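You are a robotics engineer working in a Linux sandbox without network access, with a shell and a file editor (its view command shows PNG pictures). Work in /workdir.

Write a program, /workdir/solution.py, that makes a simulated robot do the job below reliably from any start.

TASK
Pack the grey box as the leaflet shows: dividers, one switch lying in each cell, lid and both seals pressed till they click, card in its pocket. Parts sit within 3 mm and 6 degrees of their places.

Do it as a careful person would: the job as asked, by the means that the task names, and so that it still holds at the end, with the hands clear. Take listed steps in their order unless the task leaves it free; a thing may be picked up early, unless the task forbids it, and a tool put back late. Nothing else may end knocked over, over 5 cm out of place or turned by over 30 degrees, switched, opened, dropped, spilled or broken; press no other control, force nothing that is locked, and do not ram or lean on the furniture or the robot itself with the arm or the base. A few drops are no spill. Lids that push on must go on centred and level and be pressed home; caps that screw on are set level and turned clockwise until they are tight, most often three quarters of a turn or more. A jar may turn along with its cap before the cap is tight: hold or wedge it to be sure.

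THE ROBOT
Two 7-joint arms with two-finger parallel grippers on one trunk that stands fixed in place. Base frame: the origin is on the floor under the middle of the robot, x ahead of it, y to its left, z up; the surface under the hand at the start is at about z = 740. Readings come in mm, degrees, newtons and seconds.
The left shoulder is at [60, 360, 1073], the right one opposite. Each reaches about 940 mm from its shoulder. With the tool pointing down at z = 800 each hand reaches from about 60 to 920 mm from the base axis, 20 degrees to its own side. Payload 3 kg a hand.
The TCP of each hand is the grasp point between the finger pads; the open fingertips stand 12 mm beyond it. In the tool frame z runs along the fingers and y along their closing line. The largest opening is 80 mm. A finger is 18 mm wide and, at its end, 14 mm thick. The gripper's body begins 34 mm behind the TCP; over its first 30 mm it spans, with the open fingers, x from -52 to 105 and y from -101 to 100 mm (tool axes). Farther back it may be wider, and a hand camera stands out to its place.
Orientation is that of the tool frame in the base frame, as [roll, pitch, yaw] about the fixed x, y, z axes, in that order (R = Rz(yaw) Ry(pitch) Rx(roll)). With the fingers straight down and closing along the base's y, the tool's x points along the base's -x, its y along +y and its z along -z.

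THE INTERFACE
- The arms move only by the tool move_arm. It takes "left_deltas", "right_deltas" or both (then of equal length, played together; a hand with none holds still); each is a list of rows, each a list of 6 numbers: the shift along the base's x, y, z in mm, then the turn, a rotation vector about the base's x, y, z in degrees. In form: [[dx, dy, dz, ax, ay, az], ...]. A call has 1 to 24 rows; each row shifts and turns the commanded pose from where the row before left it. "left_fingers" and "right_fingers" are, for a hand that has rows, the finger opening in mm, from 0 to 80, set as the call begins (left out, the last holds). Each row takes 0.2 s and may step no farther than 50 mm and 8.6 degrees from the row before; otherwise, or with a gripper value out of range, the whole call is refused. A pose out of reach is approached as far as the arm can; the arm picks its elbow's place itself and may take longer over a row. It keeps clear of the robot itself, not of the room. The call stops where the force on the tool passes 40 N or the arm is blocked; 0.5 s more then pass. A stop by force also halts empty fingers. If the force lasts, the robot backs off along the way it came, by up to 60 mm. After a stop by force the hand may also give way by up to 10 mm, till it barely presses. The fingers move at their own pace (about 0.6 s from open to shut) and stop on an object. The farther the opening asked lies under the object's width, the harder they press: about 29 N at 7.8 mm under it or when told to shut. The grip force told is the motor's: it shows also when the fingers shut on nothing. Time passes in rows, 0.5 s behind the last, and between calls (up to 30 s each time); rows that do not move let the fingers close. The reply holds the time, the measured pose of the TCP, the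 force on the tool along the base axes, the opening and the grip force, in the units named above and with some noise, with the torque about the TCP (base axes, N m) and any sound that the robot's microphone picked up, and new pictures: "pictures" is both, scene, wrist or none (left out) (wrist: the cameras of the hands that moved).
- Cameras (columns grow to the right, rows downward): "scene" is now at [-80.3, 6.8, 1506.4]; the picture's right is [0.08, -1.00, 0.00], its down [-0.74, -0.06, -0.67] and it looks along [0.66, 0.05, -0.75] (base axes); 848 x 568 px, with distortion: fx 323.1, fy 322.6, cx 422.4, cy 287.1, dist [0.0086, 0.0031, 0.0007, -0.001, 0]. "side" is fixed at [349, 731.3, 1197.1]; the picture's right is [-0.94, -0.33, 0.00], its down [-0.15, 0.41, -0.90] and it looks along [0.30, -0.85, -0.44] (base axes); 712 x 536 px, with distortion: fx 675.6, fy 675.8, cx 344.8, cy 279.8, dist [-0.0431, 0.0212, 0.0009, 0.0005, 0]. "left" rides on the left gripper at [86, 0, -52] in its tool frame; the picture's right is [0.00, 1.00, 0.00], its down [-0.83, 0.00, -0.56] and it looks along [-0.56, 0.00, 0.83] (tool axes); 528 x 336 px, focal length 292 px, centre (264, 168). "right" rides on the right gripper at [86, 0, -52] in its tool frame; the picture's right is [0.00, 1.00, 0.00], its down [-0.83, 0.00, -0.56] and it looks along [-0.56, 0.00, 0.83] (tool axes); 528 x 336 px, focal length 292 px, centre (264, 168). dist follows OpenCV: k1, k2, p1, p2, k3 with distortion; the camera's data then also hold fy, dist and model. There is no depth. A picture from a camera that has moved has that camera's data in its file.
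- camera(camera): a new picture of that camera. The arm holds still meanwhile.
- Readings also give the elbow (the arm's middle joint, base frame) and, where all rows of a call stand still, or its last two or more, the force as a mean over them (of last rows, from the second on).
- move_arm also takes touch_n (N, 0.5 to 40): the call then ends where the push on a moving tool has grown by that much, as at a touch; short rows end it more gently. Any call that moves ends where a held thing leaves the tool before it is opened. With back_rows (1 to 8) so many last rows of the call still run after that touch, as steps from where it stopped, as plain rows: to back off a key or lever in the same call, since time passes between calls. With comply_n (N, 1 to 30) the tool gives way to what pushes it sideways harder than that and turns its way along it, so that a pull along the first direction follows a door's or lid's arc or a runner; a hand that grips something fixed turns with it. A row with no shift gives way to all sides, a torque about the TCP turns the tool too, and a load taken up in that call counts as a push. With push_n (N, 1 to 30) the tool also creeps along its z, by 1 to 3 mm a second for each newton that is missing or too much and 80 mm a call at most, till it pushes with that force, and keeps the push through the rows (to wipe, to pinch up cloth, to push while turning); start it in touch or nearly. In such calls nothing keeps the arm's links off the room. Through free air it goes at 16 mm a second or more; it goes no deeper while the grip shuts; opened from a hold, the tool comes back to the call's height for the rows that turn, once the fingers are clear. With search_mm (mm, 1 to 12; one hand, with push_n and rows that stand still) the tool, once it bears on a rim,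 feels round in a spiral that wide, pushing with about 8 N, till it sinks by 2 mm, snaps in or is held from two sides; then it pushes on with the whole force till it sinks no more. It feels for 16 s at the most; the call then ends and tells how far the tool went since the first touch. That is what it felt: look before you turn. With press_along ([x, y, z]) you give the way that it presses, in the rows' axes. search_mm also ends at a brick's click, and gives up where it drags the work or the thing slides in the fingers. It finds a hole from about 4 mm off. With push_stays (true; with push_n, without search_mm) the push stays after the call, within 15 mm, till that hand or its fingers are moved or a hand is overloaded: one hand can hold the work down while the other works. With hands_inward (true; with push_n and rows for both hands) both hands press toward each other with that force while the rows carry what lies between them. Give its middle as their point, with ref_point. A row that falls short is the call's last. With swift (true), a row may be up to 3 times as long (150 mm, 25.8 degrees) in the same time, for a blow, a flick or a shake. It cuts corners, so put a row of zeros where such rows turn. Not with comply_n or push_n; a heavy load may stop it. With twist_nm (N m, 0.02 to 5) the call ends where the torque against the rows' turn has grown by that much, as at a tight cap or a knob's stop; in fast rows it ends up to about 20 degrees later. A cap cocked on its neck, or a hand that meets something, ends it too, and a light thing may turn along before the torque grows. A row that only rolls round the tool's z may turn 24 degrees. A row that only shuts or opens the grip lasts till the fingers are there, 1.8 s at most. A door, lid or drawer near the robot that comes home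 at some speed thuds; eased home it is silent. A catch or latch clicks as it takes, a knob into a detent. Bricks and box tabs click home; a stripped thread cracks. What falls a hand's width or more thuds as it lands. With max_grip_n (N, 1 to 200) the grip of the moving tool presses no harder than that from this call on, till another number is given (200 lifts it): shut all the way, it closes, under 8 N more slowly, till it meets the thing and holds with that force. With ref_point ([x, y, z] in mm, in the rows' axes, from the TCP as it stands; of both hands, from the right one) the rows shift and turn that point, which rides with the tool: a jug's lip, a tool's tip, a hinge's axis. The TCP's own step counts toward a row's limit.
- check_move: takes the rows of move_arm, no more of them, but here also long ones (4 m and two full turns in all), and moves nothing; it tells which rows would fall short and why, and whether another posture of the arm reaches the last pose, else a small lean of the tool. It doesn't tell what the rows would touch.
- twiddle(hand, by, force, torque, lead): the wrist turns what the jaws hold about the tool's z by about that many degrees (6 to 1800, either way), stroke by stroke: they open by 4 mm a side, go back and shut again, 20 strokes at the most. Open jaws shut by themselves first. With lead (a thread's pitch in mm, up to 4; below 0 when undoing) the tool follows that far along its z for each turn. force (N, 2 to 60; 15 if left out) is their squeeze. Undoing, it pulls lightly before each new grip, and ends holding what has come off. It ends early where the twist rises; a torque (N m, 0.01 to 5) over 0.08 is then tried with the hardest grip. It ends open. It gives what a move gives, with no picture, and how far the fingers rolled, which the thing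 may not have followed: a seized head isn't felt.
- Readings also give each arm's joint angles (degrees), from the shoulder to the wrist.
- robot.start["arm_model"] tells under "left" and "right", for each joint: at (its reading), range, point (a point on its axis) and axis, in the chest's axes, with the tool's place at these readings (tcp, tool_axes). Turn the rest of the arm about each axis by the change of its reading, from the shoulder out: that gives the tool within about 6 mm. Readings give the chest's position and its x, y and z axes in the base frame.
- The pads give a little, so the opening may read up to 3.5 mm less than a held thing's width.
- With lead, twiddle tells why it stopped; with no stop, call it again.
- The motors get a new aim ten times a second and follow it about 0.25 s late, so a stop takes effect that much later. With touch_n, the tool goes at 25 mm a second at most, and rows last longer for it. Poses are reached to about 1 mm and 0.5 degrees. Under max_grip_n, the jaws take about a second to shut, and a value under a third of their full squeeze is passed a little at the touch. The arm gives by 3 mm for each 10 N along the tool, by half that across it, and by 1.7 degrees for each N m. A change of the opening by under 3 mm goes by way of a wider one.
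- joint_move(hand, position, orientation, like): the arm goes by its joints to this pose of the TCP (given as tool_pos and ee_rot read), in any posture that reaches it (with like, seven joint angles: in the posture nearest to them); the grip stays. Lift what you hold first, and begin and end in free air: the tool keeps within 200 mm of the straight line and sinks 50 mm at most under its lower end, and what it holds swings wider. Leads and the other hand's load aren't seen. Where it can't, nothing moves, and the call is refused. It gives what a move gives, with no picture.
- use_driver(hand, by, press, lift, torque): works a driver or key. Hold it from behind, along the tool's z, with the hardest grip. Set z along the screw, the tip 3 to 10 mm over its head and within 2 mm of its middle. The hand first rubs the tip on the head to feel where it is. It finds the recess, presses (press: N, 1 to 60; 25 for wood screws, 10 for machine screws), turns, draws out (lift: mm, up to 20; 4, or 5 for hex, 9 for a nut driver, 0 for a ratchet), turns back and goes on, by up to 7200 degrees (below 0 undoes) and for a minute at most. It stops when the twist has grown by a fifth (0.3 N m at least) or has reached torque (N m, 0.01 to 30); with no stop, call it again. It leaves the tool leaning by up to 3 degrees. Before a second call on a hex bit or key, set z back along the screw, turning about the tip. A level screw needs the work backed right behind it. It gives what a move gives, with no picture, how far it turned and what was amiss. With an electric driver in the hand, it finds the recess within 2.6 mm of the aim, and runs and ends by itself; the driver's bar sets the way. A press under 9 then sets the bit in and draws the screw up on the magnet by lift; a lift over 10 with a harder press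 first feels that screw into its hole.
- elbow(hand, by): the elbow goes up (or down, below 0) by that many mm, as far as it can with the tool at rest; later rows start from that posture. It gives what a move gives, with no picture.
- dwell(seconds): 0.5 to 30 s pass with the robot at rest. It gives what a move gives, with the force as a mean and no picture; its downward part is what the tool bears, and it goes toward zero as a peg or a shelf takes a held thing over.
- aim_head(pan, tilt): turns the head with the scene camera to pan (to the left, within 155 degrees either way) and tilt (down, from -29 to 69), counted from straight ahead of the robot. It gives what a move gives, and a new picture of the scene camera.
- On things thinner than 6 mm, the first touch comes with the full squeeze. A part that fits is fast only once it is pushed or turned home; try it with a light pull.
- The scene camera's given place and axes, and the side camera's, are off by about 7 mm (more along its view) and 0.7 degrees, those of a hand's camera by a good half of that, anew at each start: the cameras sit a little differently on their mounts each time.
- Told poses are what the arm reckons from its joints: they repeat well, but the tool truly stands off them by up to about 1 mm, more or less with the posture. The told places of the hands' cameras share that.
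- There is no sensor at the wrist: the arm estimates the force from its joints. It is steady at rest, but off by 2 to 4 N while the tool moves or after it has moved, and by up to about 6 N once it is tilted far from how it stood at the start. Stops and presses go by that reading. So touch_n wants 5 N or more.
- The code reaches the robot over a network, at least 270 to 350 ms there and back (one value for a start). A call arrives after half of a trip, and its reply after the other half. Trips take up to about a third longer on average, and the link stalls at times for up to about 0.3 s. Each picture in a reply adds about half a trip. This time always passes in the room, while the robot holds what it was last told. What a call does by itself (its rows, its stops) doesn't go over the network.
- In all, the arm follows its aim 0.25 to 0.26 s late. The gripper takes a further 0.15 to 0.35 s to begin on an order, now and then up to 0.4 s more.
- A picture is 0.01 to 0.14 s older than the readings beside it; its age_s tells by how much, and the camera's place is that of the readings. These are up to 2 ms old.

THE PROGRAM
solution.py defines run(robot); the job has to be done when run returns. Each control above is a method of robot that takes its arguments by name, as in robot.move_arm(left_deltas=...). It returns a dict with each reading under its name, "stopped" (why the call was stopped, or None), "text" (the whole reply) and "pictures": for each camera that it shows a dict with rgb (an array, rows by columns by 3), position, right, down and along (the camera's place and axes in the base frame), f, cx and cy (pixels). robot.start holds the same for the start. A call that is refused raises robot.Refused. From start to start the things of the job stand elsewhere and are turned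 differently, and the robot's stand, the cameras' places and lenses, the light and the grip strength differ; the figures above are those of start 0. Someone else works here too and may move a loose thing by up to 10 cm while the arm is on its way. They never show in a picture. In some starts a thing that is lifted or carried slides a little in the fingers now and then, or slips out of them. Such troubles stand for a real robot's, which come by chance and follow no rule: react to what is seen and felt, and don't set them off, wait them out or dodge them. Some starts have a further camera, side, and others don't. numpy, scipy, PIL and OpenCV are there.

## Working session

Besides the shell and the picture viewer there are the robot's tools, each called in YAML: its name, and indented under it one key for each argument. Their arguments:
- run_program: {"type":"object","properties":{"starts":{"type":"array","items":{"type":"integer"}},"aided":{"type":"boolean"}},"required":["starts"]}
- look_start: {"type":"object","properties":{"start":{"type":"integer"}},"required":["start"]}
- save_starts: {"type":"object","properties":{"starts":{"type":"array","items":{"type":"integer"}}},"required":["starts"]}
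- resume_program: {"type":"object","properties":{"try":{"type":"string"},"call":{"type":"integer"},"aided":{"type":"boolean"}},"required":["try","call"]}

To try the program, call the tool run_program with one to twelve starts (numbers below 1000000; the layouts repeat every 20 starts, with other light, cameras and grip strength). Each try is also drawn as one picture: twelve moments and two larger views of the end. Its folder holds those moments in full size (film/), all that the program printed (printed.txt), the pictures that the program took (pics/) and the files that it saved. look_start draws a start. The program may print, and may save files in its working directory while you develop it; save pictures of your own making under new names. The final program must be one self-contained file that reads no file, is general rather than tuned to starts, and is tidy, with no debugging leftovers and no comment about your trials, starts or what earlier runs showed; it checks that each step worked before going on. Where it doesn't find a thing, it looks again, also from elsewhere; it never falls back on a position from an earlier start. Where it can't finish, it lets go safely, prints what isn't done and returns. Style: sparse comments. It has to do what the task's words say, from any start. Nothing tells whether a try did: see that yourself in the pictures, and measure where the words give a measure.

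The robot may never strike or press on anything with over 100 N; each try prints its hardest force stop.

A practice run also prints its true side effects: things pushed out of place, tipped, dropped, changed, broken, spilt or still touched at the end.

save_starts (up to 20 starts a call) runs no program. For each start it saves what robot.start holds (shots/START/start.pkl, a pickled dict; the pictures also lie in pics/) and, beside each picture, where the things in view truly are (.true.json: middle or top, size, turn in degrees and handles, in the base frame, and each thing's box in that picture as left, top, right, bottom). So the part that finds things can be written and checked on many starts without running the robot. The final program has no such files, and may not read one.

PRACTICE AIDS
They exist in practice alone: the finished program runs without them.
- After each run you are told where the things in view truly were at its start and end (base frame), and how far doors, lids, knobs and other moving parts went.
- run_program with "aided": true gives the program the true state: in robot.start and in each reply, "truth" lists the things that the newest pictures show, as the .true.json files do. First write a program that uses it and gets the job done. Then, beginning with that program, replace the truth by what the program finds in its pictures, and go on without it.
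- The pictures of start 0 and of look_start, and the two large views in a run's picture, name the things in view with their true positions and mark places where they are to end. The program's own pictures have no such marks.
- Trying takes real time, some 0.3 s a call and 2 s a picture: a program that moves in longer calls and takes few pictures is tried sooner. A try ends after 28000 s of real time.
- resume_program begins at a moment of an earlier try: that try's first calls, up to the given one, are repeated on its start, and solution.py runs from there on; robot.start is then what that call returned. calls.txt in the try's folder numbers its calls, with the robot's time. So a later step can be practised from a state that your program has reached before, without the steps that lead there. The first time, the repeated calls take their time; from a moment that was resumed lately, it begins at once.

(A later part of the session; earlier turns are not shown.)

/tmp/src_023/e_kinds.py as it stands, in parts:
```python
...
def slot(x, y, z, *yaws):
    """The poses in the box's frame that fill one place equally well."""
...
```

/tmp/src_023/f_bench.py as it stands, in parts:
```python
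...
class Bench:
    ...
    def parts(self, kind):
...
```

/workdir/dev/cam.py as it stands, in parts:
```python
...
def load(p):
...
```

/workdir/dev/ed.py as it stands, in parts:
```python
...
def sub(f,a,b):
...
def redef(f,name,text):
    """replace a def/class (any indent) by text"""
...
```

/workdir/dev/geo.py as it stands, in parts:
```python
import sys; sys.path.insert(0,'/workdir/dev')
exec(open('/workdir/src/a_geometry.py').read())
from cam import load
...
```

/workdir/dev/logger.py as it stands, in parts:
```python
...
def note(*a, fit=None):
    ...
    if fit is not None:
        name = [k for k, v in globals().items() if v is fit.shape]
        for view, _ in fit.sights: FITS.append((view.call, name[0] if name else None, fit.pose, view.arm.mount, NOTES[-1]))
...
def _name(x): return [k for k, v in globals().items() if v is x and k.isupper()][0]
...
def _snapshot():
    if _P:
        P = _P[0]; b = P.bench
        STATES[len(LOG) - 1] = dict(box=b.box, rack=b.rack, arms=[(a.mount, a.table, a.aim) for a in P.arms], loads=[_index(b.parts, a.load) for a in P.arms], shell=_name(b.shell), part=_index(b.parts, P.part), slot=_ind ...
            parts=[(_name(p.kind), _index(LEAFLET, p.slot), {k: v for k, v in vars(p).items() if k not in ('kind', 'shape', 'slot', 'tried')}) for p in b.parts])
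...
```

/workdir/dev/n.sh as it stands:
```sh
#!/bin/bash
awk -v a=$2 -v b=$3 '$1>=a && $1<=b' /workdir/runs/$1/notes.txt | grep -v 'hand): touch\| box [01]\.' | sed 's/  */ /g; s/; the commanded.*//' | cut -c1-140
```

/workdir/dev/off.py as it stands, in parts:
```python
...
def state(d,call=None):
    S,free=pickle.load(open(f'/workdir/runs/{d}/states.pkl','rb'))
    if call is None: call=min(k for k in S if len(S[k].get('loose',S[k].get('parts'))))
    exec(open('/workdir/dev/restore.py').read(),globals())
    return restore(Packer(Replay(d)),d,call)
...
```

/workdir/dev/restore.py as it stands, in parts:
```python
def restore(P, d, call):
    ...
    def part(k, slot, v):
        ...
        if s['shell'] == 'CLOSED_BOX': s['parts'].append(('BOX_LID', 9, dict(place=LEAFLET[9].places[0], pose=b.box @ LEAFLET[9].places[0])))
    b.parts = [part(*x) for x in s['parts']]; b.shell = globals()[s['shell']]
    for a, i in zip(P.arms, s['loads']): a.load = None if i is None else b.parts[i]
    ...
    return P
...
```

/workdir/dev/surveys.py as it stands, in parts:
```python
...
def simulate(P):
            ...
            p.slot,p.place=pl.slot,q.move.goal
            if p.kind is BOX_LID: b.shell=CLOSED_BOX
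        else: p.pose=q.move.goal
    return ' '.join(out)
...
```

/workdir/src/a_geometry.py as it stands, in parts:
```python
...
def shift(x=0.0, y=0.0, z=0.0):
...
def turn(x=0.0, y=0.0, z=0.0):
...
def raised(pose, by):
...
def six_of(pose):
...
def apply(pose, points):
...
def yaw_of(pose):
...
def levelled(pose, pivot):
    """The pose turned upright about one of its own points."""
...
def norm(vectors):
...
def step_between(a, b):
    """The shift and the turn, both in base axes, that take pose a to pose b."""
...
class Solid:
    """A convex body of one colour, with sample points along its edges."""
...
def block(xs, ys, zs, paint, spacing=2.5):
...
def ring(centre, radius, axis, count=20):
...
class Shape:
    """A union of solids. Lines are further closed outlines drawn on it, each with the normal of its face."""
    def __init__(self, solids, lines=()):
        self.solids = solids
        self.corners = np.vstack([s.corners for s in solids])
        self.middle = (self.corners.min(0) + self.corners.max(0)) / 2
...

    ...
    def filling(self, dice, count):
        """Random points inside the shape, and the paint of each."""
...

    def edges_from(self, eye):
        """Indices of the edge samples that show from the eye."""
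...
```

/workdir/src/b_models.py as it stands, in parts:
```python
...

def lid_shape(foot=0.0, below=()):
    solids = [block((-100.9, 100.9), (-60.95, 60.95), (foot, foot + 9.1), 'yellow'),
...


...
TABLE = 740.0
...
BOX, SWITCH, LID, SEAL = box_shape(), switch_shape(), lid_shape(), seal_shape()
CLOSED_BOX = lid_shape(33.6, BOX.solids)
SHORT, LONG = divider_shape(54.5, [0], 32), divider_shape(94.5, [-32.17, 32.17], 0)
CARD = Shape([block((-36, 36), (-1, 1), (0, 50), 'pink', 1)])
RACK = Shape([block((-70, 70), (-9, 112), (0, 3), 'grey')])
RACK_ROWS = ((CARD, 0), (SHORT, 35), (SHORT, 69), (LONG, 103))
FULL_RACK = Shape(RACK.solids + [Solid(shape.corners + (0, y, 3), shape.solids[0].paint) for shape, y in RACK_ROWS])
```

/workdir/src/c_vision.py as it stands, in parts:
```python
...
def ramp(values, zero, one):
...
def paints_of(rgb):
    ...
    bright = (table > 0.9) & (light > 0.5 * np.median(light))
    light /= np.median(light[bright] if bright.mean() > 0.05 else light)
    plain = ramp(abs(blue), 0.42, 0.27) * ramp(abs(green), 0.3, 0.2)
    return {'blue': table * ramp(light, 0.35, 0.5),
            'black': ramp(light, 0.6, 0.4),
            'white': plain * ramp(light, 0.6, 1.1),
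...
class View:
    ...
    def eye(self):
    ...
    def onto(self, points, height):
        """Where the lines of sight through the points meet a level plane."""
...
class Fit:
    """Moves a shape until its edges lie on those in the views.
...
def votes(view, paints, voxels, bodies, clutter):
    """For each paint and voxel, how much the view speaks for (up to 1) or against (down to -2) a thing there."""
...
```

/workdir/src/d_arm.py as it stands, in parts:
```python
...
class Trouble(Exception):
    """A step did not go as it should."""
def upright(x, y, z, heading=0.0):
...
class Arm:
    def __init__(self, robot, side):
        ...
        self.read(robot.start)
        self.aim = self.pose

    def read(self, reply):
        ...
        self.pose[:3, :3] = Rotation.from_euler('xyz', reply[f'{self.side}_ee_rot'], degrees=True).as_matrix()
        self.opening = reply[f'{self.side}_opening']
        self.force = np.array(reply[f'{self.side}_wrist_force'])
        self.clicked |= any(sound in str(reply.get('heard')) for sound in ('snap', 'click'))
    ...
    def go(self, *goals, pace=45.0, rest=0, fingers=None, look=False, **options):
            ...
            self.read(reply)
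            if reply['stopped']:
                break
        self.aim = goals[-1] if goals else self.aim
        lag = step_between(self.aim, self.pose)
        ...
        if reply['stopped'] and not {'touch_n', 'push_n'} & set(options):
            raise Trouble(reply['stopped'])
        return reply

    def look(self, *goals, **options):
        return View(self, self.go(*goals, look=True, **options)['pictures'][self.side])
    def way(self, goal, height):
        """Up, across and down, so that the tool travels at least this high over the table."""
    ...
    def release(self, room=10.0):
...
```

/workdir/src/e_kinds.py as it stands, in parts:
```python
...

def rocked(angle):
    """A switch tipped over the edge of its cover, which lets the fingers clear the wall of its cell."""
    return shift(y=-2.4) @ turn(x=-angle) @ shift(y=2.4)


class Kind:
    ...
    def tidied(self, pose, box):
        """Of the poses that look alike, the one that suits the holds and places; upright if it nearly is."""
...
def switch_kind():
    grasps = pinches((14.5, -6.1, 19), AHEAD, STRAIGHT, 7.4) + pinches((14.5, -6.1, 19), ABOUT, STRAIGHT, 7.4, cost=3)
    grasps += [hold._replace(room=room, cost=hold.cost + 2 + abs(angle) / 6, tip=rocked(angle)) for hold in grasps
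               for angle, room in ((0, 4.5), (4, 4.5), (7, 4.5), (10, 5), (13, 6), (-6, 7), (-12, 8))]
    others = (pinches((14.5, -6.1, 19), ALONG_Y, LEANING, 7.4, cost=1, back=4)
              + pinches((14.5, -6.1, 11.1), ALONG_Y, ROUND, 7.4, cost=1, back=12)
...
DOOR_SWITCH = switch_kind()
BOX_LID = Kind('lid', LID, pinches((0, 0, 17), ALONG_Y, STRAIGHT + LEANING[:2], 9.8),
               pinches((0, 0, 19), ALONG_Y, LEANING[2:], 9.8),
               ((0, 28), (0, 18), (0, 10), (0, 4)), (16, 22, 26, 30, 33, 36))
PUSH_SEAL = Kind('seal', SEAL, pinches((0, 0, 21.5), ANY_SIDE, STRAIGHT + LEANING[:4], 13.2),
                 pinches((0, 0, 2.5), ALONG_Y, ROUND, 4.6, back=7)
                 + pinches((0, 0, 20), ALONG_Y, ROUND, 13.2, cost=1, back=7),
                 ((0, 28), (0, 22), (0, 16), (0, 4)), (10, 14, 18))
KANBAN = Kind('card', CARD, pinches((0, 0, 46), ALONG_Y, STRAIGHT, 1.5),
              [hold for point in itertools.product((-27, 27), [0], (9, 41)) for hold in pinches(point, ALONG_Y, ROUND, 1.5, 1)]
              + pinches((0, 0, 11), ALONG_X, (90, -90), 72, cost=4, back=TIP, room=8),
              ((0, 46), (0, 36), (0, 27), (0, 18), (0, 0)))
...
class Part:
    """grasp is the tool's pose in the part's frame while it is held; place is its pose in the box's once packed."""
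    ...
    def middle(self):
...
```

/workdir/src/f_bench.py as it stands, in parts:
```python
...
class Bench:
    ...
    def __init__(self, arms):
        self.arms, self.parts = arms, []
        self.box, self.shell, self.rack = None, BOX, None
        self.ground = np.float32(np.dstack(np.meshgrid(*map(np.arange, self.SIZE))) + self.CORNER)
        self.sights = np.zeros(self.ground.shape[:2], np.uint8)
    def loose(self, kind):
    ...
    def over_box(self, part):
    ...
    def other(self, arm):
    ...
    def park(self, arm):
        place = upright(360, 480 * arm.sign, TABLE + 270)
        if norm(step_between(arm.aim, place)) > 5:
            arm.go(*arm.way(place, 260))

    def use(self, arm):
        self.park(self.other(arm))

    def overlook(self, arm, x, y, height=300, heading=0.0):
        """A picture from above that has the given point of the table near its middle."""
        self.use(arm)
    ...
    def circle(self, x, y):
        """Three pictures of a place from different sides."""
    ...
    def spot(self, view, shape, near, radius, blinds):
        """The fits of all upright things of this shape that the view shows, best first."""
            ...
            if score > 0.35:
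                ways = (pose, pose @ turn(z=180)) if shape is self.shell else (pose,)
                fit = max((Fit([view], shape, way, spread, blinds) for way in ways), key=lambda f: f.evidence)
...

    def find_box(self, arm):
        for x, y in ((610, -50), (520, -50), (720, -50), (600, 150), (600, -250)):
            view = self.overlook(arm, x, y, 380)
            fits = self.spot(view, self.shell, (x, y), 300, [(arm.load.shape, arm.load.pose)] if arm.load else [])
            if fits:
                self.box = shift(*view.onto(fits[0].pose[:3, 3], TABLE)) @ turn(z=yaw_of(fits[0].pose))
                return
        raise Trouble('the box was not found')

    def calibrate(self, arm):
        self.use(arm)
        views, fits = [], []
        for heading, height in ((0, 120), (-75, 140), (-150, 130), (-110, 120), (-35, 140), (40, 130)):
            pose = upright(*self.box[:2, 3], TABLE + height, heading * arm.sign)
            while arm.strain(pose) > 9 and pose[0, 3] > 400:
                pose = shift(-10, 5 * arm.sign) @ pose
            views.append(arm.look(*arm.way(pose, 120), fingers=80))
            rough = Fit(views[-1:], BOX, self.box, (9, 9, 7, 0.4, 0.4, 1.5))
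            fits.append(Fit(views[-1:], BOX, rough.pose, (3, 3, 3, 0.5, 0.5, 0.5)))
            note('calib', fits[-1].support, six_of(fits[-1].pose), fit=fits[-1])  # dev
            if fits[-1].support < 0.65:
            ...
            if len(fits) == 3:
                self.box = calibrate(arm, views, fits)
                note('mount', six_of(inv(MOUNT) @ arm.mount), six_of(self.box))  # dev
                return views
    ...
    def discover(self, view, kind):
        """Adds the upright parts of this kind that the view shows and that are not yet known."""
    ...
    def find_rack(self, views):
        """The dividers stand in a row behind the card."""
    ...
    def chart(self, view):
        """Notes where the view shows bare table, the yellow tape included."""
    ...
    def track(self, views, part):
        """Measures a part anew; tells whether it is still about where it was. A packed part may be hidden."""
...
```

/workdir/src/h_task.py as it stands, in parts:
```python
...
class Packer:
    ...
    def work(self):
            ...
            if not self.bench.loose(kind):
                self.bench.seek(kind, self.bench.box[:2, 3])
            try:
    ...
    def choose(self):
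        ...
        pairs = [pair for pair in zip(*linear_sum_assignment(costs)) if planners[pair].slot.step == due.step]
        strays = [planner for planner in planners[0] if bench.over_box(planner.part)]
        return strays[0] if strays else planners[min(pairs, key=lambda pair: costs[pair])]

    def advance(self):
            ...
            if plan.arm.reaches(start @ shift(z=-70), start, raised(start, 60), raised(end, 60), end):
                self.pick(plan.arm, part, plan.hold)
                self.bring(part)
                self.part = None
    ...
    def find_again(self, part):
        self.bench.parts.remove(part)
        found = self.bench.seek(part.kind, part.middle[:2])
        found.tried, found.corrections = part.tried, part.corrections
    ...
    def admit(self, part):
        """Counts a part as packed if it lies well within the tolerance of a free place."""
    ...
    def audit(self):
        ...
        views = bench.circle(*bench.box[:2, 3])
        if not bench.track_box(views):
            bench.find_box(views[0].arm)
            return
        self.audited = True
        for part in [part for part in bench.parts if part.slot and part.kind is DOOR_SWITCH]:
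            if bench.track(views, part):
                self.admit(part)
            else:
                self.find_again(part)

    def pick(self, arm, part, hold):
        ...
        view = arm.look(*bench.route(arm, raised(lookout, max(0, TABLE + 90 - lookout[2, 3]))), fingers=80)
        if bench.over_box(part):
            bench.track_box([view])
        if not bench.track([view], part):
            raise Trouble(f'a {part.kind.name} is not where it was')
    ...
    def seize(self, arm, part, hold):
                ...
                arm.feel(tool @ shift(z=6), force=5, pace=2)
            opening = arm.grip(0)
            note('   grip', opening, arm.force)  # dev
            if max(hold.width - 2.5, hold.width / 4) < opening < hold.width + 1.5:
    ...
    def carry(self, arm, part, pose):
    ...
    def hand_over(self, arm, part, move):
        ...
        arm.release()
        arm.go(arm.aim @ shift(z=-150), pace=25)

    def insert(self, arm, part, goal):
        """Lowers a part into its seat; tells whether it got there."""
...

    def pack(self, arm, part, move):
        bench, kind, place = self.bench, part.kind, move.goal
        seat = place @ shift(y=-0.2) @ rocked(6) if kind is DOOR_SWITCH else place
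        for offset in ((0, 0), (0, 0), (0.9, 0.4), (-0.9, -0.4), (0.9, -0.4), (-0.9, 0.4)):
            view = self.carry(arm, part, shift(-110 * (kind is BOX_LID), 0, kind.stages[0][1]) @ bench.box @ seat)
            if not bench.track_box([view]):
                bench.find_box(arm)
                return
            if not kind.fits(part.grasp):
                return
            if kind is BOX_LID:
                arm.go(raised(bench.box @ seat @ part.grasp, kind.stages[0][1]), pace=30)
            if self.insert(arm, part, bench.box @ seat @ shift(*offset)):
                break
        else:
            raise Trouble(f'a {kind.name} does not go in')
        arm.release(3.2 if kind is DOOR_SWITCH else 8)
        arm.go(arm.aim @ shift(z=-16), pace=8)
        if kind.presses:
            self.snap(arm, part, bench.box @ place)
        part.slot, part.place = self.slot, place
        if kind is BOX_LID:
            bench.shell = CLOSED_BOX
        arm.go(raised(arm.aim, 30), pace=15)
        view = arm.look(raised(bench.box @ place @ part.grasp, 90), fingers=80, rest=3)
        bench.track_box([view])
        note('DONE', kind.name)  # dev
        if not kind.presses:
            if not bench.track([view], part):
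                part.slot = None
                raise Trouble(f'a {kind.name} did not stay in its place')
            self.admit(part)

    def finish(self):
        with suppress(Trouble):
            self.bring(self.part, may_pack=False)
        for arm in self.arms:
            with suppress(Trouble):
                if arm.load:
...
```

View /workdir/shots/14/pics/000_scene.png

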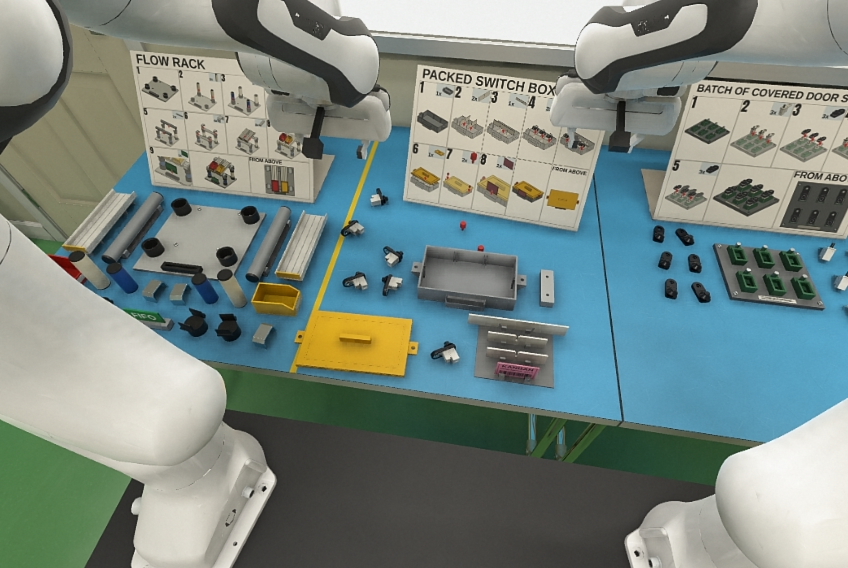

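```bash
cd /workdir; grep -h -E '^[0-9]+ box' runs/031_*/notes.txt | awk '{print $3}' | sort -n | awk '{a[NR]=$1} END{print NR, a[1],a[2],a[3],a[5],a[10],a[20],a[int(NR/2)]}'; dev/n.sh 031_start14 232 290 | grep -v wide | cut -c1-140 | head -24;  dev/n.sh 031_start13 222 270 | grep -v wide | cut -c1-140 | head -12; dev/n.sh 031_start15 146 200 | grep -v wide | cut -c1-140 | head -14; dev/n.sh 031_start9 184 200 | grep -v wide | cut -c1-140 | head -8
```

```text
279 0.32 0.34 0.36 0.37 0.38 0.75 0.90
233 grip 7.00 [-0.1 -1.3 0.8]
235 MOVE pack 1.04 left [ 64.33 -28.25 4. 0. 0. 0. ]
236 held switch 0.79 150 [ 0.16 -0.63 -0.25 -0.04 0.69 0.06] 7.00
240 gap 0.54
244 DONE switch
244 track switch 0.81 142 [ 1.4 -0.12 -0.38 0.07 0.15 1.4 ]
244 ADMIT switch [ 0.08 1.37 -0.38 -0.15 0.07 1.4 ]
247 track switch 0.79 347 [ 2.71 1.35 -0.26 0.04 -0.02 1.72]
247 ADMIT switch [-1.4 2.69 -0.26 0.01 0.04 1.72]
247 track switch 0.77 405 [ 2.02 -0. 0.13 0.05 0.03 0.11]
247 ADMIT switch [-0.04 2.02 0.13 -0.03 0.05 0.11]
247 track switch 0.79 279 [ 2.98 1.54 -0.27 0.03 -0.02 2.01]
247 ADMIT switch [-1.6 2.96 -0.27 0.02 0.03 2.01]
247 track switch 0.78 397 [ 2.96 0.47 -0.15 0.04 0.01 1.54]
247 ADMIT switch [-0.53 2.95 -0.15 -0.01 0.04 1.54]
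247 track switch 0.81 377 [ 1.2 -0.45 0.28 0.05 0.03 1.57]
247 ADMIT switch [ 0.42 1.2 0.28 -0.03 0.05 1.57]
247 track switch 0.79 317 [ 1.18 -0.04 0.11 0.04 0.04 1.07]
247 ADMIT switch [ 0.01 1.18 0.11 -0.04 0.04 1.07]
247 PLAN switch pack 7.98 left [529.32 6.55 -89.23] [-64.33 28.25 0. ] hold 7.40 0.00 0.00
249 track switch 0.87 133 [-0. -0.21 -0.12 0.08 0.08 0.83]
253 grip 7.00 [-0.9 -0.8 -0.3]
255 MOVE pack 0.96 left [-64.33 28.25 4. 0. 0. 0. ]
256 held switch 0.74 147 [ 0.24 -0.25 0.02 0.2 -0.02 -0.13] 7.00
225 gap 0.18
229 DONE switch
229 track switch 0.85 127 [ 1.02 0.79 -0.08 0.05 0.1 3.24]
229 ADMIT switch [-0.72 1.07 -0.08 -0.1 0.06 3.24]
232 track switch 0.86 389 [1.48 0.15 0.08 0.03 0.03 1. ]
232 ADMIT switch [-0.03 1.49 0.08 -0.02 0.03 1. ]
232 track switch 0.86 289 [ 2.45 1.61 -0.04 0.07 0.05 1.09]
232 ADMIT switch [-1.41 2.57 -0.04 -0.05 0.07 1.09]
232 track switch 0.80 409 [2.81 0.82 0.06 0. 0.04 1.34]
232 ADMIT switch [-0.58 2.86 0.06 -0.04 0. 1.34]
232 track switch 0.86 304 [ 1.23 0.82 -0.1 -0. 0.08 2.81]
232 ADMIT switch [-0.71 1.28 -0.1 -0.08 0. 2.81]
149 DONE switch
149 track switch 0.80 116 [ 1.26 1.12 -0.1 0.03 0.14 -0.05]
149 ADMIT switch [-1.08 1.28 -0.1 -0.13 0.04 -0.05]
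149 PLAN switch pack 8.70 left [721.04 -2.95 68.87] [ 0. -28.25 0. ] hold 7.40 0.00 0.00
151 track switch 0.87 158 [ 0.3 0.52 0.16 -0. -0.05 -0.29]
154 feel True [ 0.33 1.48 6.81 -0.06 0.09 -0.18] [ 0.4 -0.4 -0.2]
155 TROUBLE the fingers missed a switch
159 locate [(1.1, 0.8, 519), (1.09, 0.79, 503), (1.09, 0.79, 532), (1.08, 0.78, 495)]
159 located switch 1.10 [720.82 -3.05 739.76 -1.3 1.53 69.95]
159 PLAN switch pack 9.37 left [720.92 -2.69 69.96] [ 0. -28.25 0. ] hold 7.40 0.00 0.00
162 track switch 0.88 157 [ 0.66 0.96 -0.23 -0.09 -0.03 -0.92]
165 feel True [-0.98 -0.34 7.93 0.04 0.16 0.06] [-0.5 0.6 -1.7]
166 TROUBLE the fingers missed a switch
170 locate [(1.17, 0.88, 506), (1.17, 0.88, 506), (1.16, 0.88, 506), (1.16, 0.87, 513)]
185 DONE switch
185 track switch 0.87 137 [ 0.9 -0.17 -0.25 0.05 0.17 0.67]
185 ADMIT switch [ 0.17 0.87 -0.25 -0.17 0.05 0.67]
185 PLAN switch pack 15.96 left [834.3 117.46 20.46] [ 64.33 -28.25 0. ] hold 7.40 0.00 10.00
187 track switch 0.88 171 [-1.54 2.44 0.07 -0.07 -0. 0.27]
190 feel True [-0.86 0.52 7.21 0.22 0.1 -0.39] [ 0. 1.4 -1.2]
191 TROUBLE the fingers missed a switch
194 locate [(1.18, 0.88, 564), (1.18, 0.88, 564), (1.18, 0.88, 564), (1.17, 0.88, 565)]
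```

```bash
cd /workdir; dev/n.sh 031_start14 256 290 | grep -v wide | cut -c1-140 | head -9; grep -E '^[0-9]+ box 0\.[0-6]' runs/031_*/notes.txt | cut -c10-60 | head -30; cd dev; python3 tr.py 031_start14 252 266 finished | cut -c1-200
```

```text
256 held switch 0.74 147 [ 0.24 -0.25 0.02 0.2 -0.02 -0.13] 7.00
259 feel True [-0.01 -0.43 6.32 -0. -0.23 0.27] [-0.2 -0.4 1.9]
259 gap 21.32
261 held switch 0.77 147 [ 0.01 0.06 -0.07 0.18 0.15 -0.03] 7.00
264 feel True [-0.29 -0.2 6.39 0.16 -0.05 0.26] [ 0. -0.4 2. ]
264 gap 21.39
266 held switch 0.77 147 [ 0.04 -0.01 -0.04 0.13 0.08 0.03] 7.00
269 feel True [ 0.75 0.13 6.85 -0.26 -0.02 0.23] [ 0.3 -0.2 1.8]
269 gap 21.85
start10/notes.txt:302 box 0.38 2018 [-4.64 -3.82 -1
start10/notes.txt:311 box 0.32 2029 [-4.65 -1.4  -1
start12/notes.txt:222 box 0.37 2000 [-5.37 -6.81  0
start12/notes.txt:231 box 0.38 2000 [-5.49 -5.73  0
start13/notes.txt:513 box 0.65 326 [-0.64  0.78 -0.
start13/notes.txt:531 box 0.64 333 [-0.56 -0.44  0.
start14/notes.txt:187 box 0.68 263 [ 0.39 -0.87 -0.
start14/notes.txt:451 box 0.34 2076 [-3.74  1.66 -1
start14/notes.txt:460 box 0.36 2063 [-3.67  3.99 -0
start15/notes.txt:281 box 0.37 1998 [-3.83 -5.37 -1
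start15/notes.txt:290 box 0.37 1996 [-4.37 -5.61 -0
start9/notes.txt:434 box 0.37 2069 [-6.43  5.82 -0.
start9/notes.txt:443 box 0.37 2082 [-6.45  6.22 -0.
252 511.8 [523.6, -7.4, 767.9] F -0.3 o 11.9  [528, -58, 755] t0 [744.0, 766.0] [472, 5, 755] t0 [744.0, 766.0] [529, 6, 755] t0 [744.0, 766.0]
253 513.2 [523.4, -7.6, 768.4] F -0.3 o 7.0  [528, -58, 755] t0 [744.0, 766.0] [472, 5, 755] t0 [744.0, 766.0] [529, 7, 755] t0 [744.0, 767.0]
254 515.3 [523.6, -7.7, 809.0] F -1.0 o 7.0  [528, -58, 755] t0 [744.0, 766.0] [472, 5, 755] t0 [744.0, 766.0] [529, 6, 796] t0 [784.0, 807.0]
256 517.8 [523.3, 55.9, 816.2] F 0.8 o 7.0  [473, 70, 755] t0 [744.0, 766.0] [530, 70, 755] t0 [744.0, 766.0] [528, 70, 802] t6 [789.0, 816.0]
257 519.3 [523.3, 55.0, 815.9] F 1.2 o 7.0  [473, 70, 755] t0 [744.0, 766.0] [530, 70, 755] t0 [744.0, 766.0] [528, 69, 802] t6 [789.0, 815.0]
258 520.6 [523.1, 55.9, 810.3] F 2.0 o 7.0  [473, 70, 755] t0 [744.0, 766.0] [530, 70, 755] t0 [744.0, 766.0] [528, 70, 797] t6 [783.0, 810.0]
259 522.8 [523.4, 55.2, 791.0] F 1.9 o 7.0  [473, 70, 755] t0 [744.0, 766.0] [531, 70, 755] t0 [744.0, 766.0] [528, 69, 777] t6 [764.0, 791.0]
260 524.6 [522.5, 55.8, 815.7] F -0.5 o 7.0  [473, 70, 755] t0 [744.0, 766.0] [530, 70, 755] t0 [744.0, 766.0] [527, 70, 802] t6 [789.0, 815.0]
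261 526.4 [523.1, 56.2, 815.6] F 1.5 o 7.0  [473, 70, 755] t0 [744.0, 766.0] [530, 70, 755] t0 [744.0, 766.0] [528, 70, 802] t6 [788.0, 815.0]
262 527.9 [523.2, 56.2, 815.6] F 1.3 o 7.0  [473, 70, 755] t0 [744.0, 766.0] [530, 70, 755] t0 [744.0, 766.0] [528, 70, 802] t6 [788.0, 815.0]
263 529.1 [523.4, 56.5, 809.2] F 1.0 o 7.0  [473, 70, 755] t0 [744.0, 766.0] [530, 70, 755] t0 [744.0, 766.0] [528, 70, 795] t6 [782.0, 809.0]
264 531.1 [523.2, 55.6, 791.0] F 2.0 o 7.0  [473, 70, 755] t0 [744.0, 766.0] [531, 70, 755] t0 [744.0, 766.0] [528, 69, 777] t6 [764.0, 791.0]
265 532.8 [522.8, 56.1, 815.5] F -1.7 o 7.0  [473, 70, 755] t0 [744.0, 766.0] [531, 70, 755] t0 [744.0, 766.0] [528, 70, 802] t6 [788.0, 815.0]
266 534.5 [523.2, 55.9, 816.0] F -0.1 o 7.0  [473, 70, 755] t0 [744.0, 766.0] [531, 70, 755] t0 [744.0, 766.0] [528, 70, 802] t6 [789.0, 815.0]
```

```bash
cd /workdir/dev && python3 - <<'E'
import pickle,glob,numpy as np
for p in sorted(glob.glob('/workdir/runs/031*')+glob.glob('/workdir/runs/023*')):
    L=pickle.load(open(p+'/log.pkl','rb'))[0]
    J=np.array([[o[s+'_joint angles'] for s in('left','right')] for n,k,o in L if 'left_joint angles' in o])
    print(p[-11:],abs(J[:,:,2]).max(0),abs(J[:,:,0]).max(0),end=' | ')
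E
cp -r ../src src_031; python3 - <<'E'
from ed import *
# shapes
sub('a_geometry.py',"        self.solids = solids\n","        self.solids, self.lines = solids, lines\n")
sub('a_geometry.py',"""    def edges_from(self, eye):""",'''    def rests(self):
        """The turns in which the shape can lie on a level surface."""
        planes = np.unique(ConvexHull(self.corners).equations.round(4), axis=0)
        centre = np.average([s.corners.mean(0) for s in self.solids], 0, [s.area for s in self.solids])
        feet = centre - planes[:, :3] * (planes @ np.r_[centre, 1])[:, None]
        steady = planes[np.max(feet @ planes[:, :3].T + planes[:, 3], 1) < 0.5]
        return np.array([Rotation.align_vectors([(0, 0, -1)], [plane[:3]])[0].as_matrix() for plane in steady])

    def edges_from(self, eye):''')
open('/workdir/src/a_geometry.py','a').write('''

def joined(base, bodies):
    """One shape made of a base and of others, each at its pose on it."""
    solids = [Solid(apply(pose, solid.corners), solid.paint) for shape, pose in bodies for solid in shape.solids]
    lines = [(apply(pose, outline), normal) for shape, pose in bodies for outline, normal in shape.lines]
    return Shape(base.solids + solids, [*base.lines, *lines])
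''')
redef('b_models.py','lid_shape','''
def lid_shape():
    solids = [block((-100.9, 100.9), (-60.95, 60.95), (0, 9.1), 'yellow'),
              block((-29.5, 29.5), (-4.75, 4.75), (9.1, 25), 'yellow')]
    solids += [block((s * 100.9, s * 118), (-13.1, 13.1), (0, 4.55), 'yellow') for s in (1, -1)]
    return Shape(solids, [(ring((x, 0, 4.55), 3.8, 2, 12), (0, 0, 1)) for x in (-110, 110)])
''')
sub('b_models.py',"CLOSED_BOX = lid_shape(33.6, BOX.solids)\n","")
sub('b_models.py',"Shape(RACK.solids + [Solid(shape.corners + (0, y, 3), shape.solids[0].paint) for shape, y in RACK_ROWS])","joined(RACK, [(shape, shift(0, behind, 3)) for shape, behind in RACK_ROWS])")
# vision
sub('c_vision.py',"""    light /= np.median(""","""    shade = light / (cv2.medianBlur(np.uint8(light), 81) + 1.0)
    light /= np.median(""")
sub('c_vision.py',"'black': ramp(light, 0.6, 0.4),","'black': ramp(light, 0.6, 0.4) * np.float32(ramp(shade, 0.8, 0.6)),")
redef('c_vision.py','locate','''
def evolve(score, turns, middles, spread, dice):
    """Improves many poses by random steps that shrink. Gives the best that differ, each with its score."""
    for count, scale in zip(np.geomspace(300, 40, 24).astype(int), np.geomspace(0.3, 0.015, 24)):
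        best = np.repeat(np.argsort(-score(turns, middles))[:count], 30)
        steps = dice.normal(size=(len(best), 6)) * spread * scale * np.tile(np.linspace(0, 1, 30), count)[:, None]
        turns, middles = Rotation.from_rotvec(steps[:, 3:]).as_matrix() @ turns[best], middles[best] + steps[:, :3]
        best = score(turns, middles).reshape(count, 30).argmax(1) + 30 * np.arange(count)
        turns, middles = turns[best], middles[best]
    found, scores = [], score(turns, middles)
    for k in np.argsort(-scores):
        pose = shift(*middles[k])
        pose[:3, :3] = turns[k]
        if scores[k] > 0 and all(norm(step_between(pose, other)) > 10 for _, other in found):
            found.append((scores[k], pose))
    return found[:8]


def locate(views, shape, near, radius, bodies, clutter):
    """Looks for a shape that may lie any way up, also on or against other things. Gives a merit and a fit."""
    cell = max(1.8, shape.radius / 35)
    corner = np.array([near[0] - radius, near[1] - radius, TABLE - cell])
    size = np.int32(np.array([2 * radius, 2 * radius, 70 + shape.radius / 2]) / cell)
    voxels = corner + cell * np.moveaxis(np.indices(size), 0, -1)
    dice = np.random.default_rng(0)
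    points, paints = shape.filling(dice, 120)
    names, layer = np.unique(paints, return_inverse=True)
    field = np.mean([votes(view, names, voxels, bodies, clutter) for view in views], axis=0)
    field[:, [0, -1]] = field[:, :, [0, -1]] = field[..., [0, -1]] = -1
    odds = field.max(0).clip(0).ravel() ** 4
    if not odds.any():
        return 0, None

    def score(turns, middles):
        index = np.int32((middles[:, None] + (points - shape.middle) @ turns.swapaxes(1, 2) - corner) / cell + 0.5)
        return field[(layer, *np.moveaxis(index.clip(0, size - 1), -1, 0))].mean(1)

    def checked(bonus, centred):
        fit = Fit(views, shape, centred @ shift(*-shape.middle), (2, 2, 2, 6, 6, 6), bodies)
        fit = Fit(views, shape, fit.pose, (1, 1, 1, 3, 3, 3), bodies)
        return fit.support + bonus, fit

    rests = shape.rests()
    lying = Rotation.from_euler('z', dice.uniform(0, 7, (20000, 1))).as_matrix() @ dice.choice(rests, 20000)
    found = []
    for turns, tilts in ((lying, 0), (Rotation.from_quat(dice.normal(size=(30000, 4))).as_matrix(), 1)):
        middles = dice.choice(voxels.reshape(-1, 3), len(turns), p=odds / odds.sum())
        middles -= np.einsum('nij,nj->ni', turns, dice.choice(points, len(turns)) - shape.middle)
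        guesses = evolve(score, turns, middles, [shape.radius / 2.5] * 3 + [tilts, tilts, 1], dice)
        found += [checked(rating / 2 - 0.1 * tilts, pose) for rating, pose in guesses]
    merit, fit = max(found, key=lambda entry: entry[0], default=(0, None))
    if fit:
        found += [checked(merit - fit.support, fit.pose @ shift(*shape.middle) @ turn(*half)) for half in 180 * np.eye(3)]
    note('locate', [(round(float(m), 2), round(f.support, 2), f.count) for m, f in sorted(found, key=lambda e: -e[0])[:4]])  # dev
    return max(found, key=lambda entry: entry[0], default=(0, None))
''')
# arm
sub('d_arm.py',"        self.aim = self.pose\n","        self.aim, self.easy_joints = self.pose, self.joints\n")
sub('d_arm.py',"        self.opening = reply[f'{self.side}_opening']\n","        self.opening, self.joints = reply[f'{self.side}_opening'], list(reply[f'{self.side}_joint angles'])\n")
sub('d_arm.py',"""            raise Trouble(reply['stopped'])
""","""            raise Trouble(reply['stopped'])
        if short and not look and norm(lag) > 3:
            raise Trouble(f'the {self.side} arm fell short')
""")
sub('d_arm.py',"""            if reply['stopped']:
                break
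""","""            short = any('out of reach' in key for key in reply)
            if reply['stopped'] or short:
                break
""")
redef('d_arm.py','grip','''
    def grip(self, opening, force=200):
        self.go(fingers=min(opening, 80), max_grip_n=force)
        return self.opening
''')
redef('d_arm.py','press','''
    def press(self, force):
        """Pushes down and takes off the sideways force that this raises.

        Beyond the 30 N that can be asked for, the arm's give of 0.3 mm a newton makes up the rest.
        """
        if force <= 30:
            self.go(rest=6, push_n=force, press_along=[0, 0, -1])
        deeper = np.clip(0.3 * (force - norm(self.force)), 0, 1.5) if force > 30 else 0
        if force > 12:
            self.go(shift(*0.13 * self.force[:2], -deeper) @ self.aim, rest=3)
        note('   press', force, self.pose[:3, 3], self.force, self.clicked)  # dev

    def click(self, forces):
        """Presses harder and harder until a click has been heard, then eases off."""
        for force in itertools.takewhile(lambda _: not self.clicked, forces):
            self.press(force)
        self.press(4)
        return self.clicked

    def unwind(self):
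        """Brings the elbow, which wanders in wide turns of the wrist, back over the arm."""
        angles = Rotation.from_matrix(self.aim[:3, :3]).as_euler('xyz', degrees=True)
        with suppress(self.robot.Refused):
            self.read(self.robot.joint_move(hand=self.side, position=self.aim[:3, 3].tolist(),
                                            orientation=angles.tolist(), like=self.easy_joints))
        note('UNWIND', self.side, self.joints, step_between(self.aim, self.pose))  # dev
''')
# kinds
sub('e_kinds.py',"""def rocked(angle):
    \"\"\"A switch tipped over the edge of its cover, which lets the fingers clear the wall of its cell.\"\"\"
    return shift(y=-2.4) @ turn(x=-angle) @ shift(y=2.4)
""","""def rocked(angle, y, z):
    \"\"\"A switch tipped about a line along its cover, which lets the fingers clear the wall of its cell.\"\"\"
    return shift(0, y, z) @ turn(x=-angle) @ shift(0, -y, -z)
""")
sub('e_kinds.py',"""    grasps += [hold._replace(room=room, cost=hold.cost + 2 + abs(angle) / 6, tip=rocked(angle)) for hold in grasps
               for angle, room in ((0, 4.5), (4, 4.5), (7, 4.5), (10, 5), (13, 6), (-6, 7), (-12, 8))]
""","""    grasps += [hold._replace(room=room, cost=hold.cost + 7 - room / 2, tip=rocked(angle, -6.1, 17)) for hold in grasps
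               for angle, room in ((0, 6), (6, 6), (8, 4.5), (10, 10), (-10, 10), (-6, 6))]
""")
sub('e_kinds.py',"(16, 22, 26, 30, 33, 36))","(20, 27, 30, 33, 35, 37))")
sub('e_kinds.py',"(10, 14, 18))","(7, 10, 14, 18))")
# bench
sub('f_bench.py',"        self.box, self.shell, self.rack = None, BOX, None\n","        self.box = self.rack = self.measured_by = None\n")
redef('f_bench.py','bodies','''
    def bodies(self, *but):
        """The shapes and poses of all that is known, but for the given parts or shapes."""
        known = [(part.shape, self.box @ part.place if part.slot else part.pose) for part in self.parts if part not in but]
        return known + [(shape, pose) for shape, pose in ((BOX, self.box), (RACK, self.rack))
                        if pose is not None and shape not in but]

    def shell(self):
        """The box with its dividers and lid as one shape, and all that may hide it."""
        fixed = [part for part in self.parts if part.slot and part.shape in (SHORT, LONG, LID)]
        return joined(BOX, [(part.shape, part.place) for part in fixed]), self.bodies(BOX, *fixed)
''')
sub('f_bench.py',"""        place = upright(360, 480 * arm.sign, TABLE + 270)
        if norm(step_between(arm.aim, place)) > 5:
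            arm.go(*arm.way(place, 260))
""","""        place = upright(500, 560 * arm.sign, TABLE + 270)
        if norm(step_between(arm.aim, place)) > 5:
            arm.go(*arm.way(place, 260))
            if abs(arm.joints[2]) > 35:
                arm.unwind()
""")
sub('f_bench.py',"""        self.park(self.other(arm))
""","""        self.park(self.other(arm))
        if abs(arm.joints[2]) > 70 and not arm.load:
            self.park(arm)
""")
sub('f_bench.py',"if shape is self.shell else (pose,)","if shape.solids[0] is BOX.solids[0] else (pose,)")
redef('f_bench.py','find_box','''
    def find_box(self, arm):
        for x, y in ((610, -50), (520, -50), (720, -50), (600, 150), (600, -250)):
            view = self.overlook(arm, x, y, 380)
            fits = self.spot(view, self.shell()[0], (x, y), 300, [(arm.load.shape, arm.load.pose)] if arm.load else [])
            if fits:
                self.box = shift(*view.onto(fits[0].pose[:3, 3], TABLE)) @ turn(z=yaw_of(fits[0].pose))
                return
        raise Trouble('the box was not found')

    def measure_box(self, arm):
        """A picture of the whole box. Each arm has to measure for itself, since the two differ by a little."""
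        for _ in range(2):
            view = self.overlook(arm, *self.box[:2, 3], 190)
            if self.track_box([view]):
                self.measured_by = arm
                return view
            self.find_box(arm)
        raise Trouble('the box could not be measured')
''')
sub('f_bench.py',"                self.box = calibrate(arm, views, fits)\n","                self.box, self.measured_by = calibrate(arm, views, fits), arm\n")
redef('f_bench.py','track_box','''
    def track_box(self, views, play=3.0):
        shell, blinds = self.shell()
        fit = Fit(views, shell, self.box, (play, play, 0.7, 0.15, 0.15, play / 3), blinds)
        note('box', play, fit.support, fit.count, fit.x, fit=fit)  # dev
        if fit.support > 0.6:
            self.box = levelled(fit.pose, (0, 0, 40))
        if views[0].arm is not self.measured_by:
            self.measured_by = None
        return fit.support > 0.6
''')
redef('f_bench.py','seek','''
    def seek(self, kind, last=None):
        """Finds one more part of this kind. Looks about its last pose first and then all over the table."""
        count = len(self.loose(kind))
        near = apply(self.box if last is None else last, kind.shape.middle)[:2]
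        places = self.box[:2, 3] + np.array(list(itertools.product((-160, 20), (-300, -100, 100, 300))))
        for place in [near, *places[np.argsort(norm(places - near))]]:
            views = self.circle(*place)
            if norm(place - self.box[:2, 3]) < 130 and not self.track_box(views) and kind is not BOX_LID:
                self.measure_box(views[0].arm)
            if kind.racked and self.rack is None:
                self.find_rack(views)
            merit, fit = 1, last is not None and Fit(views, kind.shape, last, (4, 4, 2, 3, 3, 5), self.bodies())
            if not fit or fit.support < 0.74 or fit.count < 80:
                merit, fit = locate(views, kind.shape, place, 110 + kind.shape.radius, self.bodies(), self.cluttered)
            if merit > 0.8 and len(self.loose(kind)) == count:
                note('located', kind.name, merit, fit.support, six_of(fit.pose), fit=fit)  # dev
                self.parts.append(Part(kind, kind.tidied(fit.pose, self.box)))
            for view in views:
                if len(self.loose(kind)) == count:
                    self.discover(view, kind)
            for part in self.loose(kind)[count:]:
                around = norm(self.ground - part.middle[:2]) < kind.shape.radius + 30
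                self.sights[around & (self.sights == self.TAKEN)] = self.UNSEEN
                for view in views:
                    self.chart(view)
                return part
        raise Trouble(f'a {kind.name} is missing')
''')
# task
sub('h_task.py',"self.bench.seek(kind, self.bench.box[:2, 3])","self.bench.seek(kind)")
sub('h_task.py',"self.bench.seek(part.kind, part.middle[:2])","self.bench.seek(part.kind, part.pose)")
sub('h_task.py',"""        strays = [planner for planner in planners[0] if bench.over_box(planner.part)]
        return strays[0] if strays else planners[min(pairs, key=lambda pair: costs[pair])]
""","""        strays = [p for p in planners.flat if bench.over_box(p.part) and p.slot.step == due.step]
        return min(strays, key=lambda p: norm(p.part.middle - (bench.box @ p.slot.places[0])[:3, 3]),
                   default=planners[min(pairs, key=lambda pair: costs[pair])])
""")
sub('h_task.py',"""                self.pick(plan.arm, part, plan.hold)
""","""                if self.bench.measured_by is not plan.arm and not self.bench.over_box(part):
                    self.bench.measure_box(plan.arm)
                self.pick(plan.arm, part, plan.hold)
""")
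sub('h_task.py',"""            bench.find_box(views[0].arm)
            return
""","""            bench.measure_box(views[0].arm)
            return
""")
sub('h_task.py',"""        if bench.over_box(part):
            bench.track_box([view])
""","""        if bench.over_box(part):
            bench.track_box([view], 1.5)
""")
sub('h_task.py',"            opening = arm.grip(0)\n","            opening = arm.grip(0, 8 if part.kind is KANBAN and hold.width > 3 else 200)\n")
sub('h_task.py',"""        arm.go(arm.aim @ shift(z=-150), pace=25)
""","""        arm.go(arm.aim @ shift(z=-150), pace=25)
        self.bench.measure_box(taker)
""")
redef('h_task.py','snap','''
    def snap(self, arm, goal):
        """Presses on a seal with the shut fingers, since they would meet the lid first if they held it."""
        top = goal[:3, 3] + (0, 0, SEAL.corners[:, 2].max())
        arm.go(shift(*top - arm.aim[:3, 3] + (0, 0, 9)) @ arm.aim @ shift(z=-12), fingers=0, rest=3)
        if not arm.click(PUSH_SEAL.presses):
            arm.go(raised(arm.aim, 35), pace=15)
            raise Trouble('a seal did not click')
''')
redef('h_task.py','pack','''
    def pack(self, arm, part, move):
        bench, kind, place = self.bench, part.kind, move.goal
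        seat = place @ shift(y=0.2) @ rocked(10, -2.4, 0) if kind is DOOR_SWITCH else place
        for offset in ((0, 0), (0, 0), (0.9, 0.4), (-0.9, -0.4), (0.9, -0.4), (-0.9, 0.4)):
            view = self.carry(arm, part, shift(-110 * (kind is BOX_LID), 0, kind.stages[0][1]) @ bench.box @ seat)
            if not kind.fits(part.grasp):
                return
            arm.clicked = False
            if bench.track_box([view], 0.8):
                if kind is BOX_LID:
                    arm.go(raised(bench.box @ seat @ part.grasp, kind.stages[0][1]), pace=30)
                if self.insert(arm, part, bench.box @ seat @ shift(*offset)):
                    break
            if kind is not BOX_LID:
                bench.measure_box(arm)
        else:
            bench.measured_by = None
            raise Trouble(f'a {kind.name} does not go in')
        if kind is BOX_LID and not arm.click(kind.presses):
            raise Trouble('the lid did not click')
        arm.release(3.2 if kind is DOOR_SWITCH else 8)
        arm.go(arm.aim @ shift(z=-16), pace=8)
        if kind is PUSH_SEAL:
            self.snap(arm, bench.box @ place)
        part.slot, part.place, self.part = self.slot, place, None
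        arm.go(raised(arm.aim, 30), pace=15)
        view = bench.measure_box(arm)
        note('DONE', kind.name)  # dev
        if not kind.presses:
            self.check([view], part)

    def check(self, views, part):
        if self.bench.track(views, part):
            self.admit(part)
        else:
            self.find_again(part)
''')
sub('h_task.py',"""            if bench.track(views, part):
                self.admit(part)
            else:
                self.find_again(part)
""","""            self.check(views, part)
""")
import re
for f,a,b in (('logger.py',' shell=_name(b.shell),',''),('restore.py',"; b.shell = globals()[s['shell']]",''),('surveys.py',"            if p.kind is BOX_LID: b.shell=CLOSED_BOX\n",''),
   ('logger.py',"name = [k for k, v in globals().items() if v is fit.shape]","name = [k for k, v in globals().items() if v is fit.shape] or ['BOX'] * (a[0] == 'box')")):
    s=open(f).read(); assert a in s,(f,a); open(f,'w').write(s.replace(a,b))
E
grep -n 'shell' ../src/*.py; python3 surveys.py 15 9
```

```text
/023_start1 [126.2  39.9] [146.7  54. ] | /023_start2 [ 38.9 147.8] [ 47.1 126.2] | /023_start3 [ 38.9 135.9] [ 81.3 163.8] | /023_start4 [46.3 39.4] [45.8 69.2] | /023_start5 [37.7 44. ] [40.3 51.4] | /023_start6 [144.8  38. ] [130.4  50.1] | /023_start7 [49.8 45.1] [40.2 47.3] | /023_start8 [ 49.5 139.4] [74.2 99.6] | 031_start10 [ 50.4 143.3] [ 46.5 147. ] | 031_start11 [143.6 140.3] [147.9 148.6] | 031_start12 [45.9 74.3] [46.1 53.3] | 031_start13 [136.4 127.9] [148.6 148.9] | 031_start14 [45.2 39. ] [77.  57.8] | 031_start15 [ 42.2 142.1] [ 50.2 128.6] | 031_start17 [115.9  68.8] [164.1  85.2] | /031_start9 [129.3 122.9] [147.8 164. ] | ../src/f_bench.py:38:    def shell(self):
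../src/f_bench.py:103:            fits = self.spot(view, self.shell()[0], (x, y), 300, [(arm.load.shape, arm.load.pose)] if arm.load else [])
../src/f_bench.py:274:        shell, blinds = self.shell()
../src/f_bench.py:275:        fit = Fit(views, shell, self.box, (play, play, 0.7, 0.15, 0.15, play / 3), blinds)
15 shR2 shR3 loR2 swL2 swL2 swL9 swL2 swL3 swL*17 swL2 liL2 seR2 seR3 caR2
9 shR3 shR3 loR2 swL6 swL9 swR16 swL3 swL9 swL15 liR3 seR2 seR12 caR2
```

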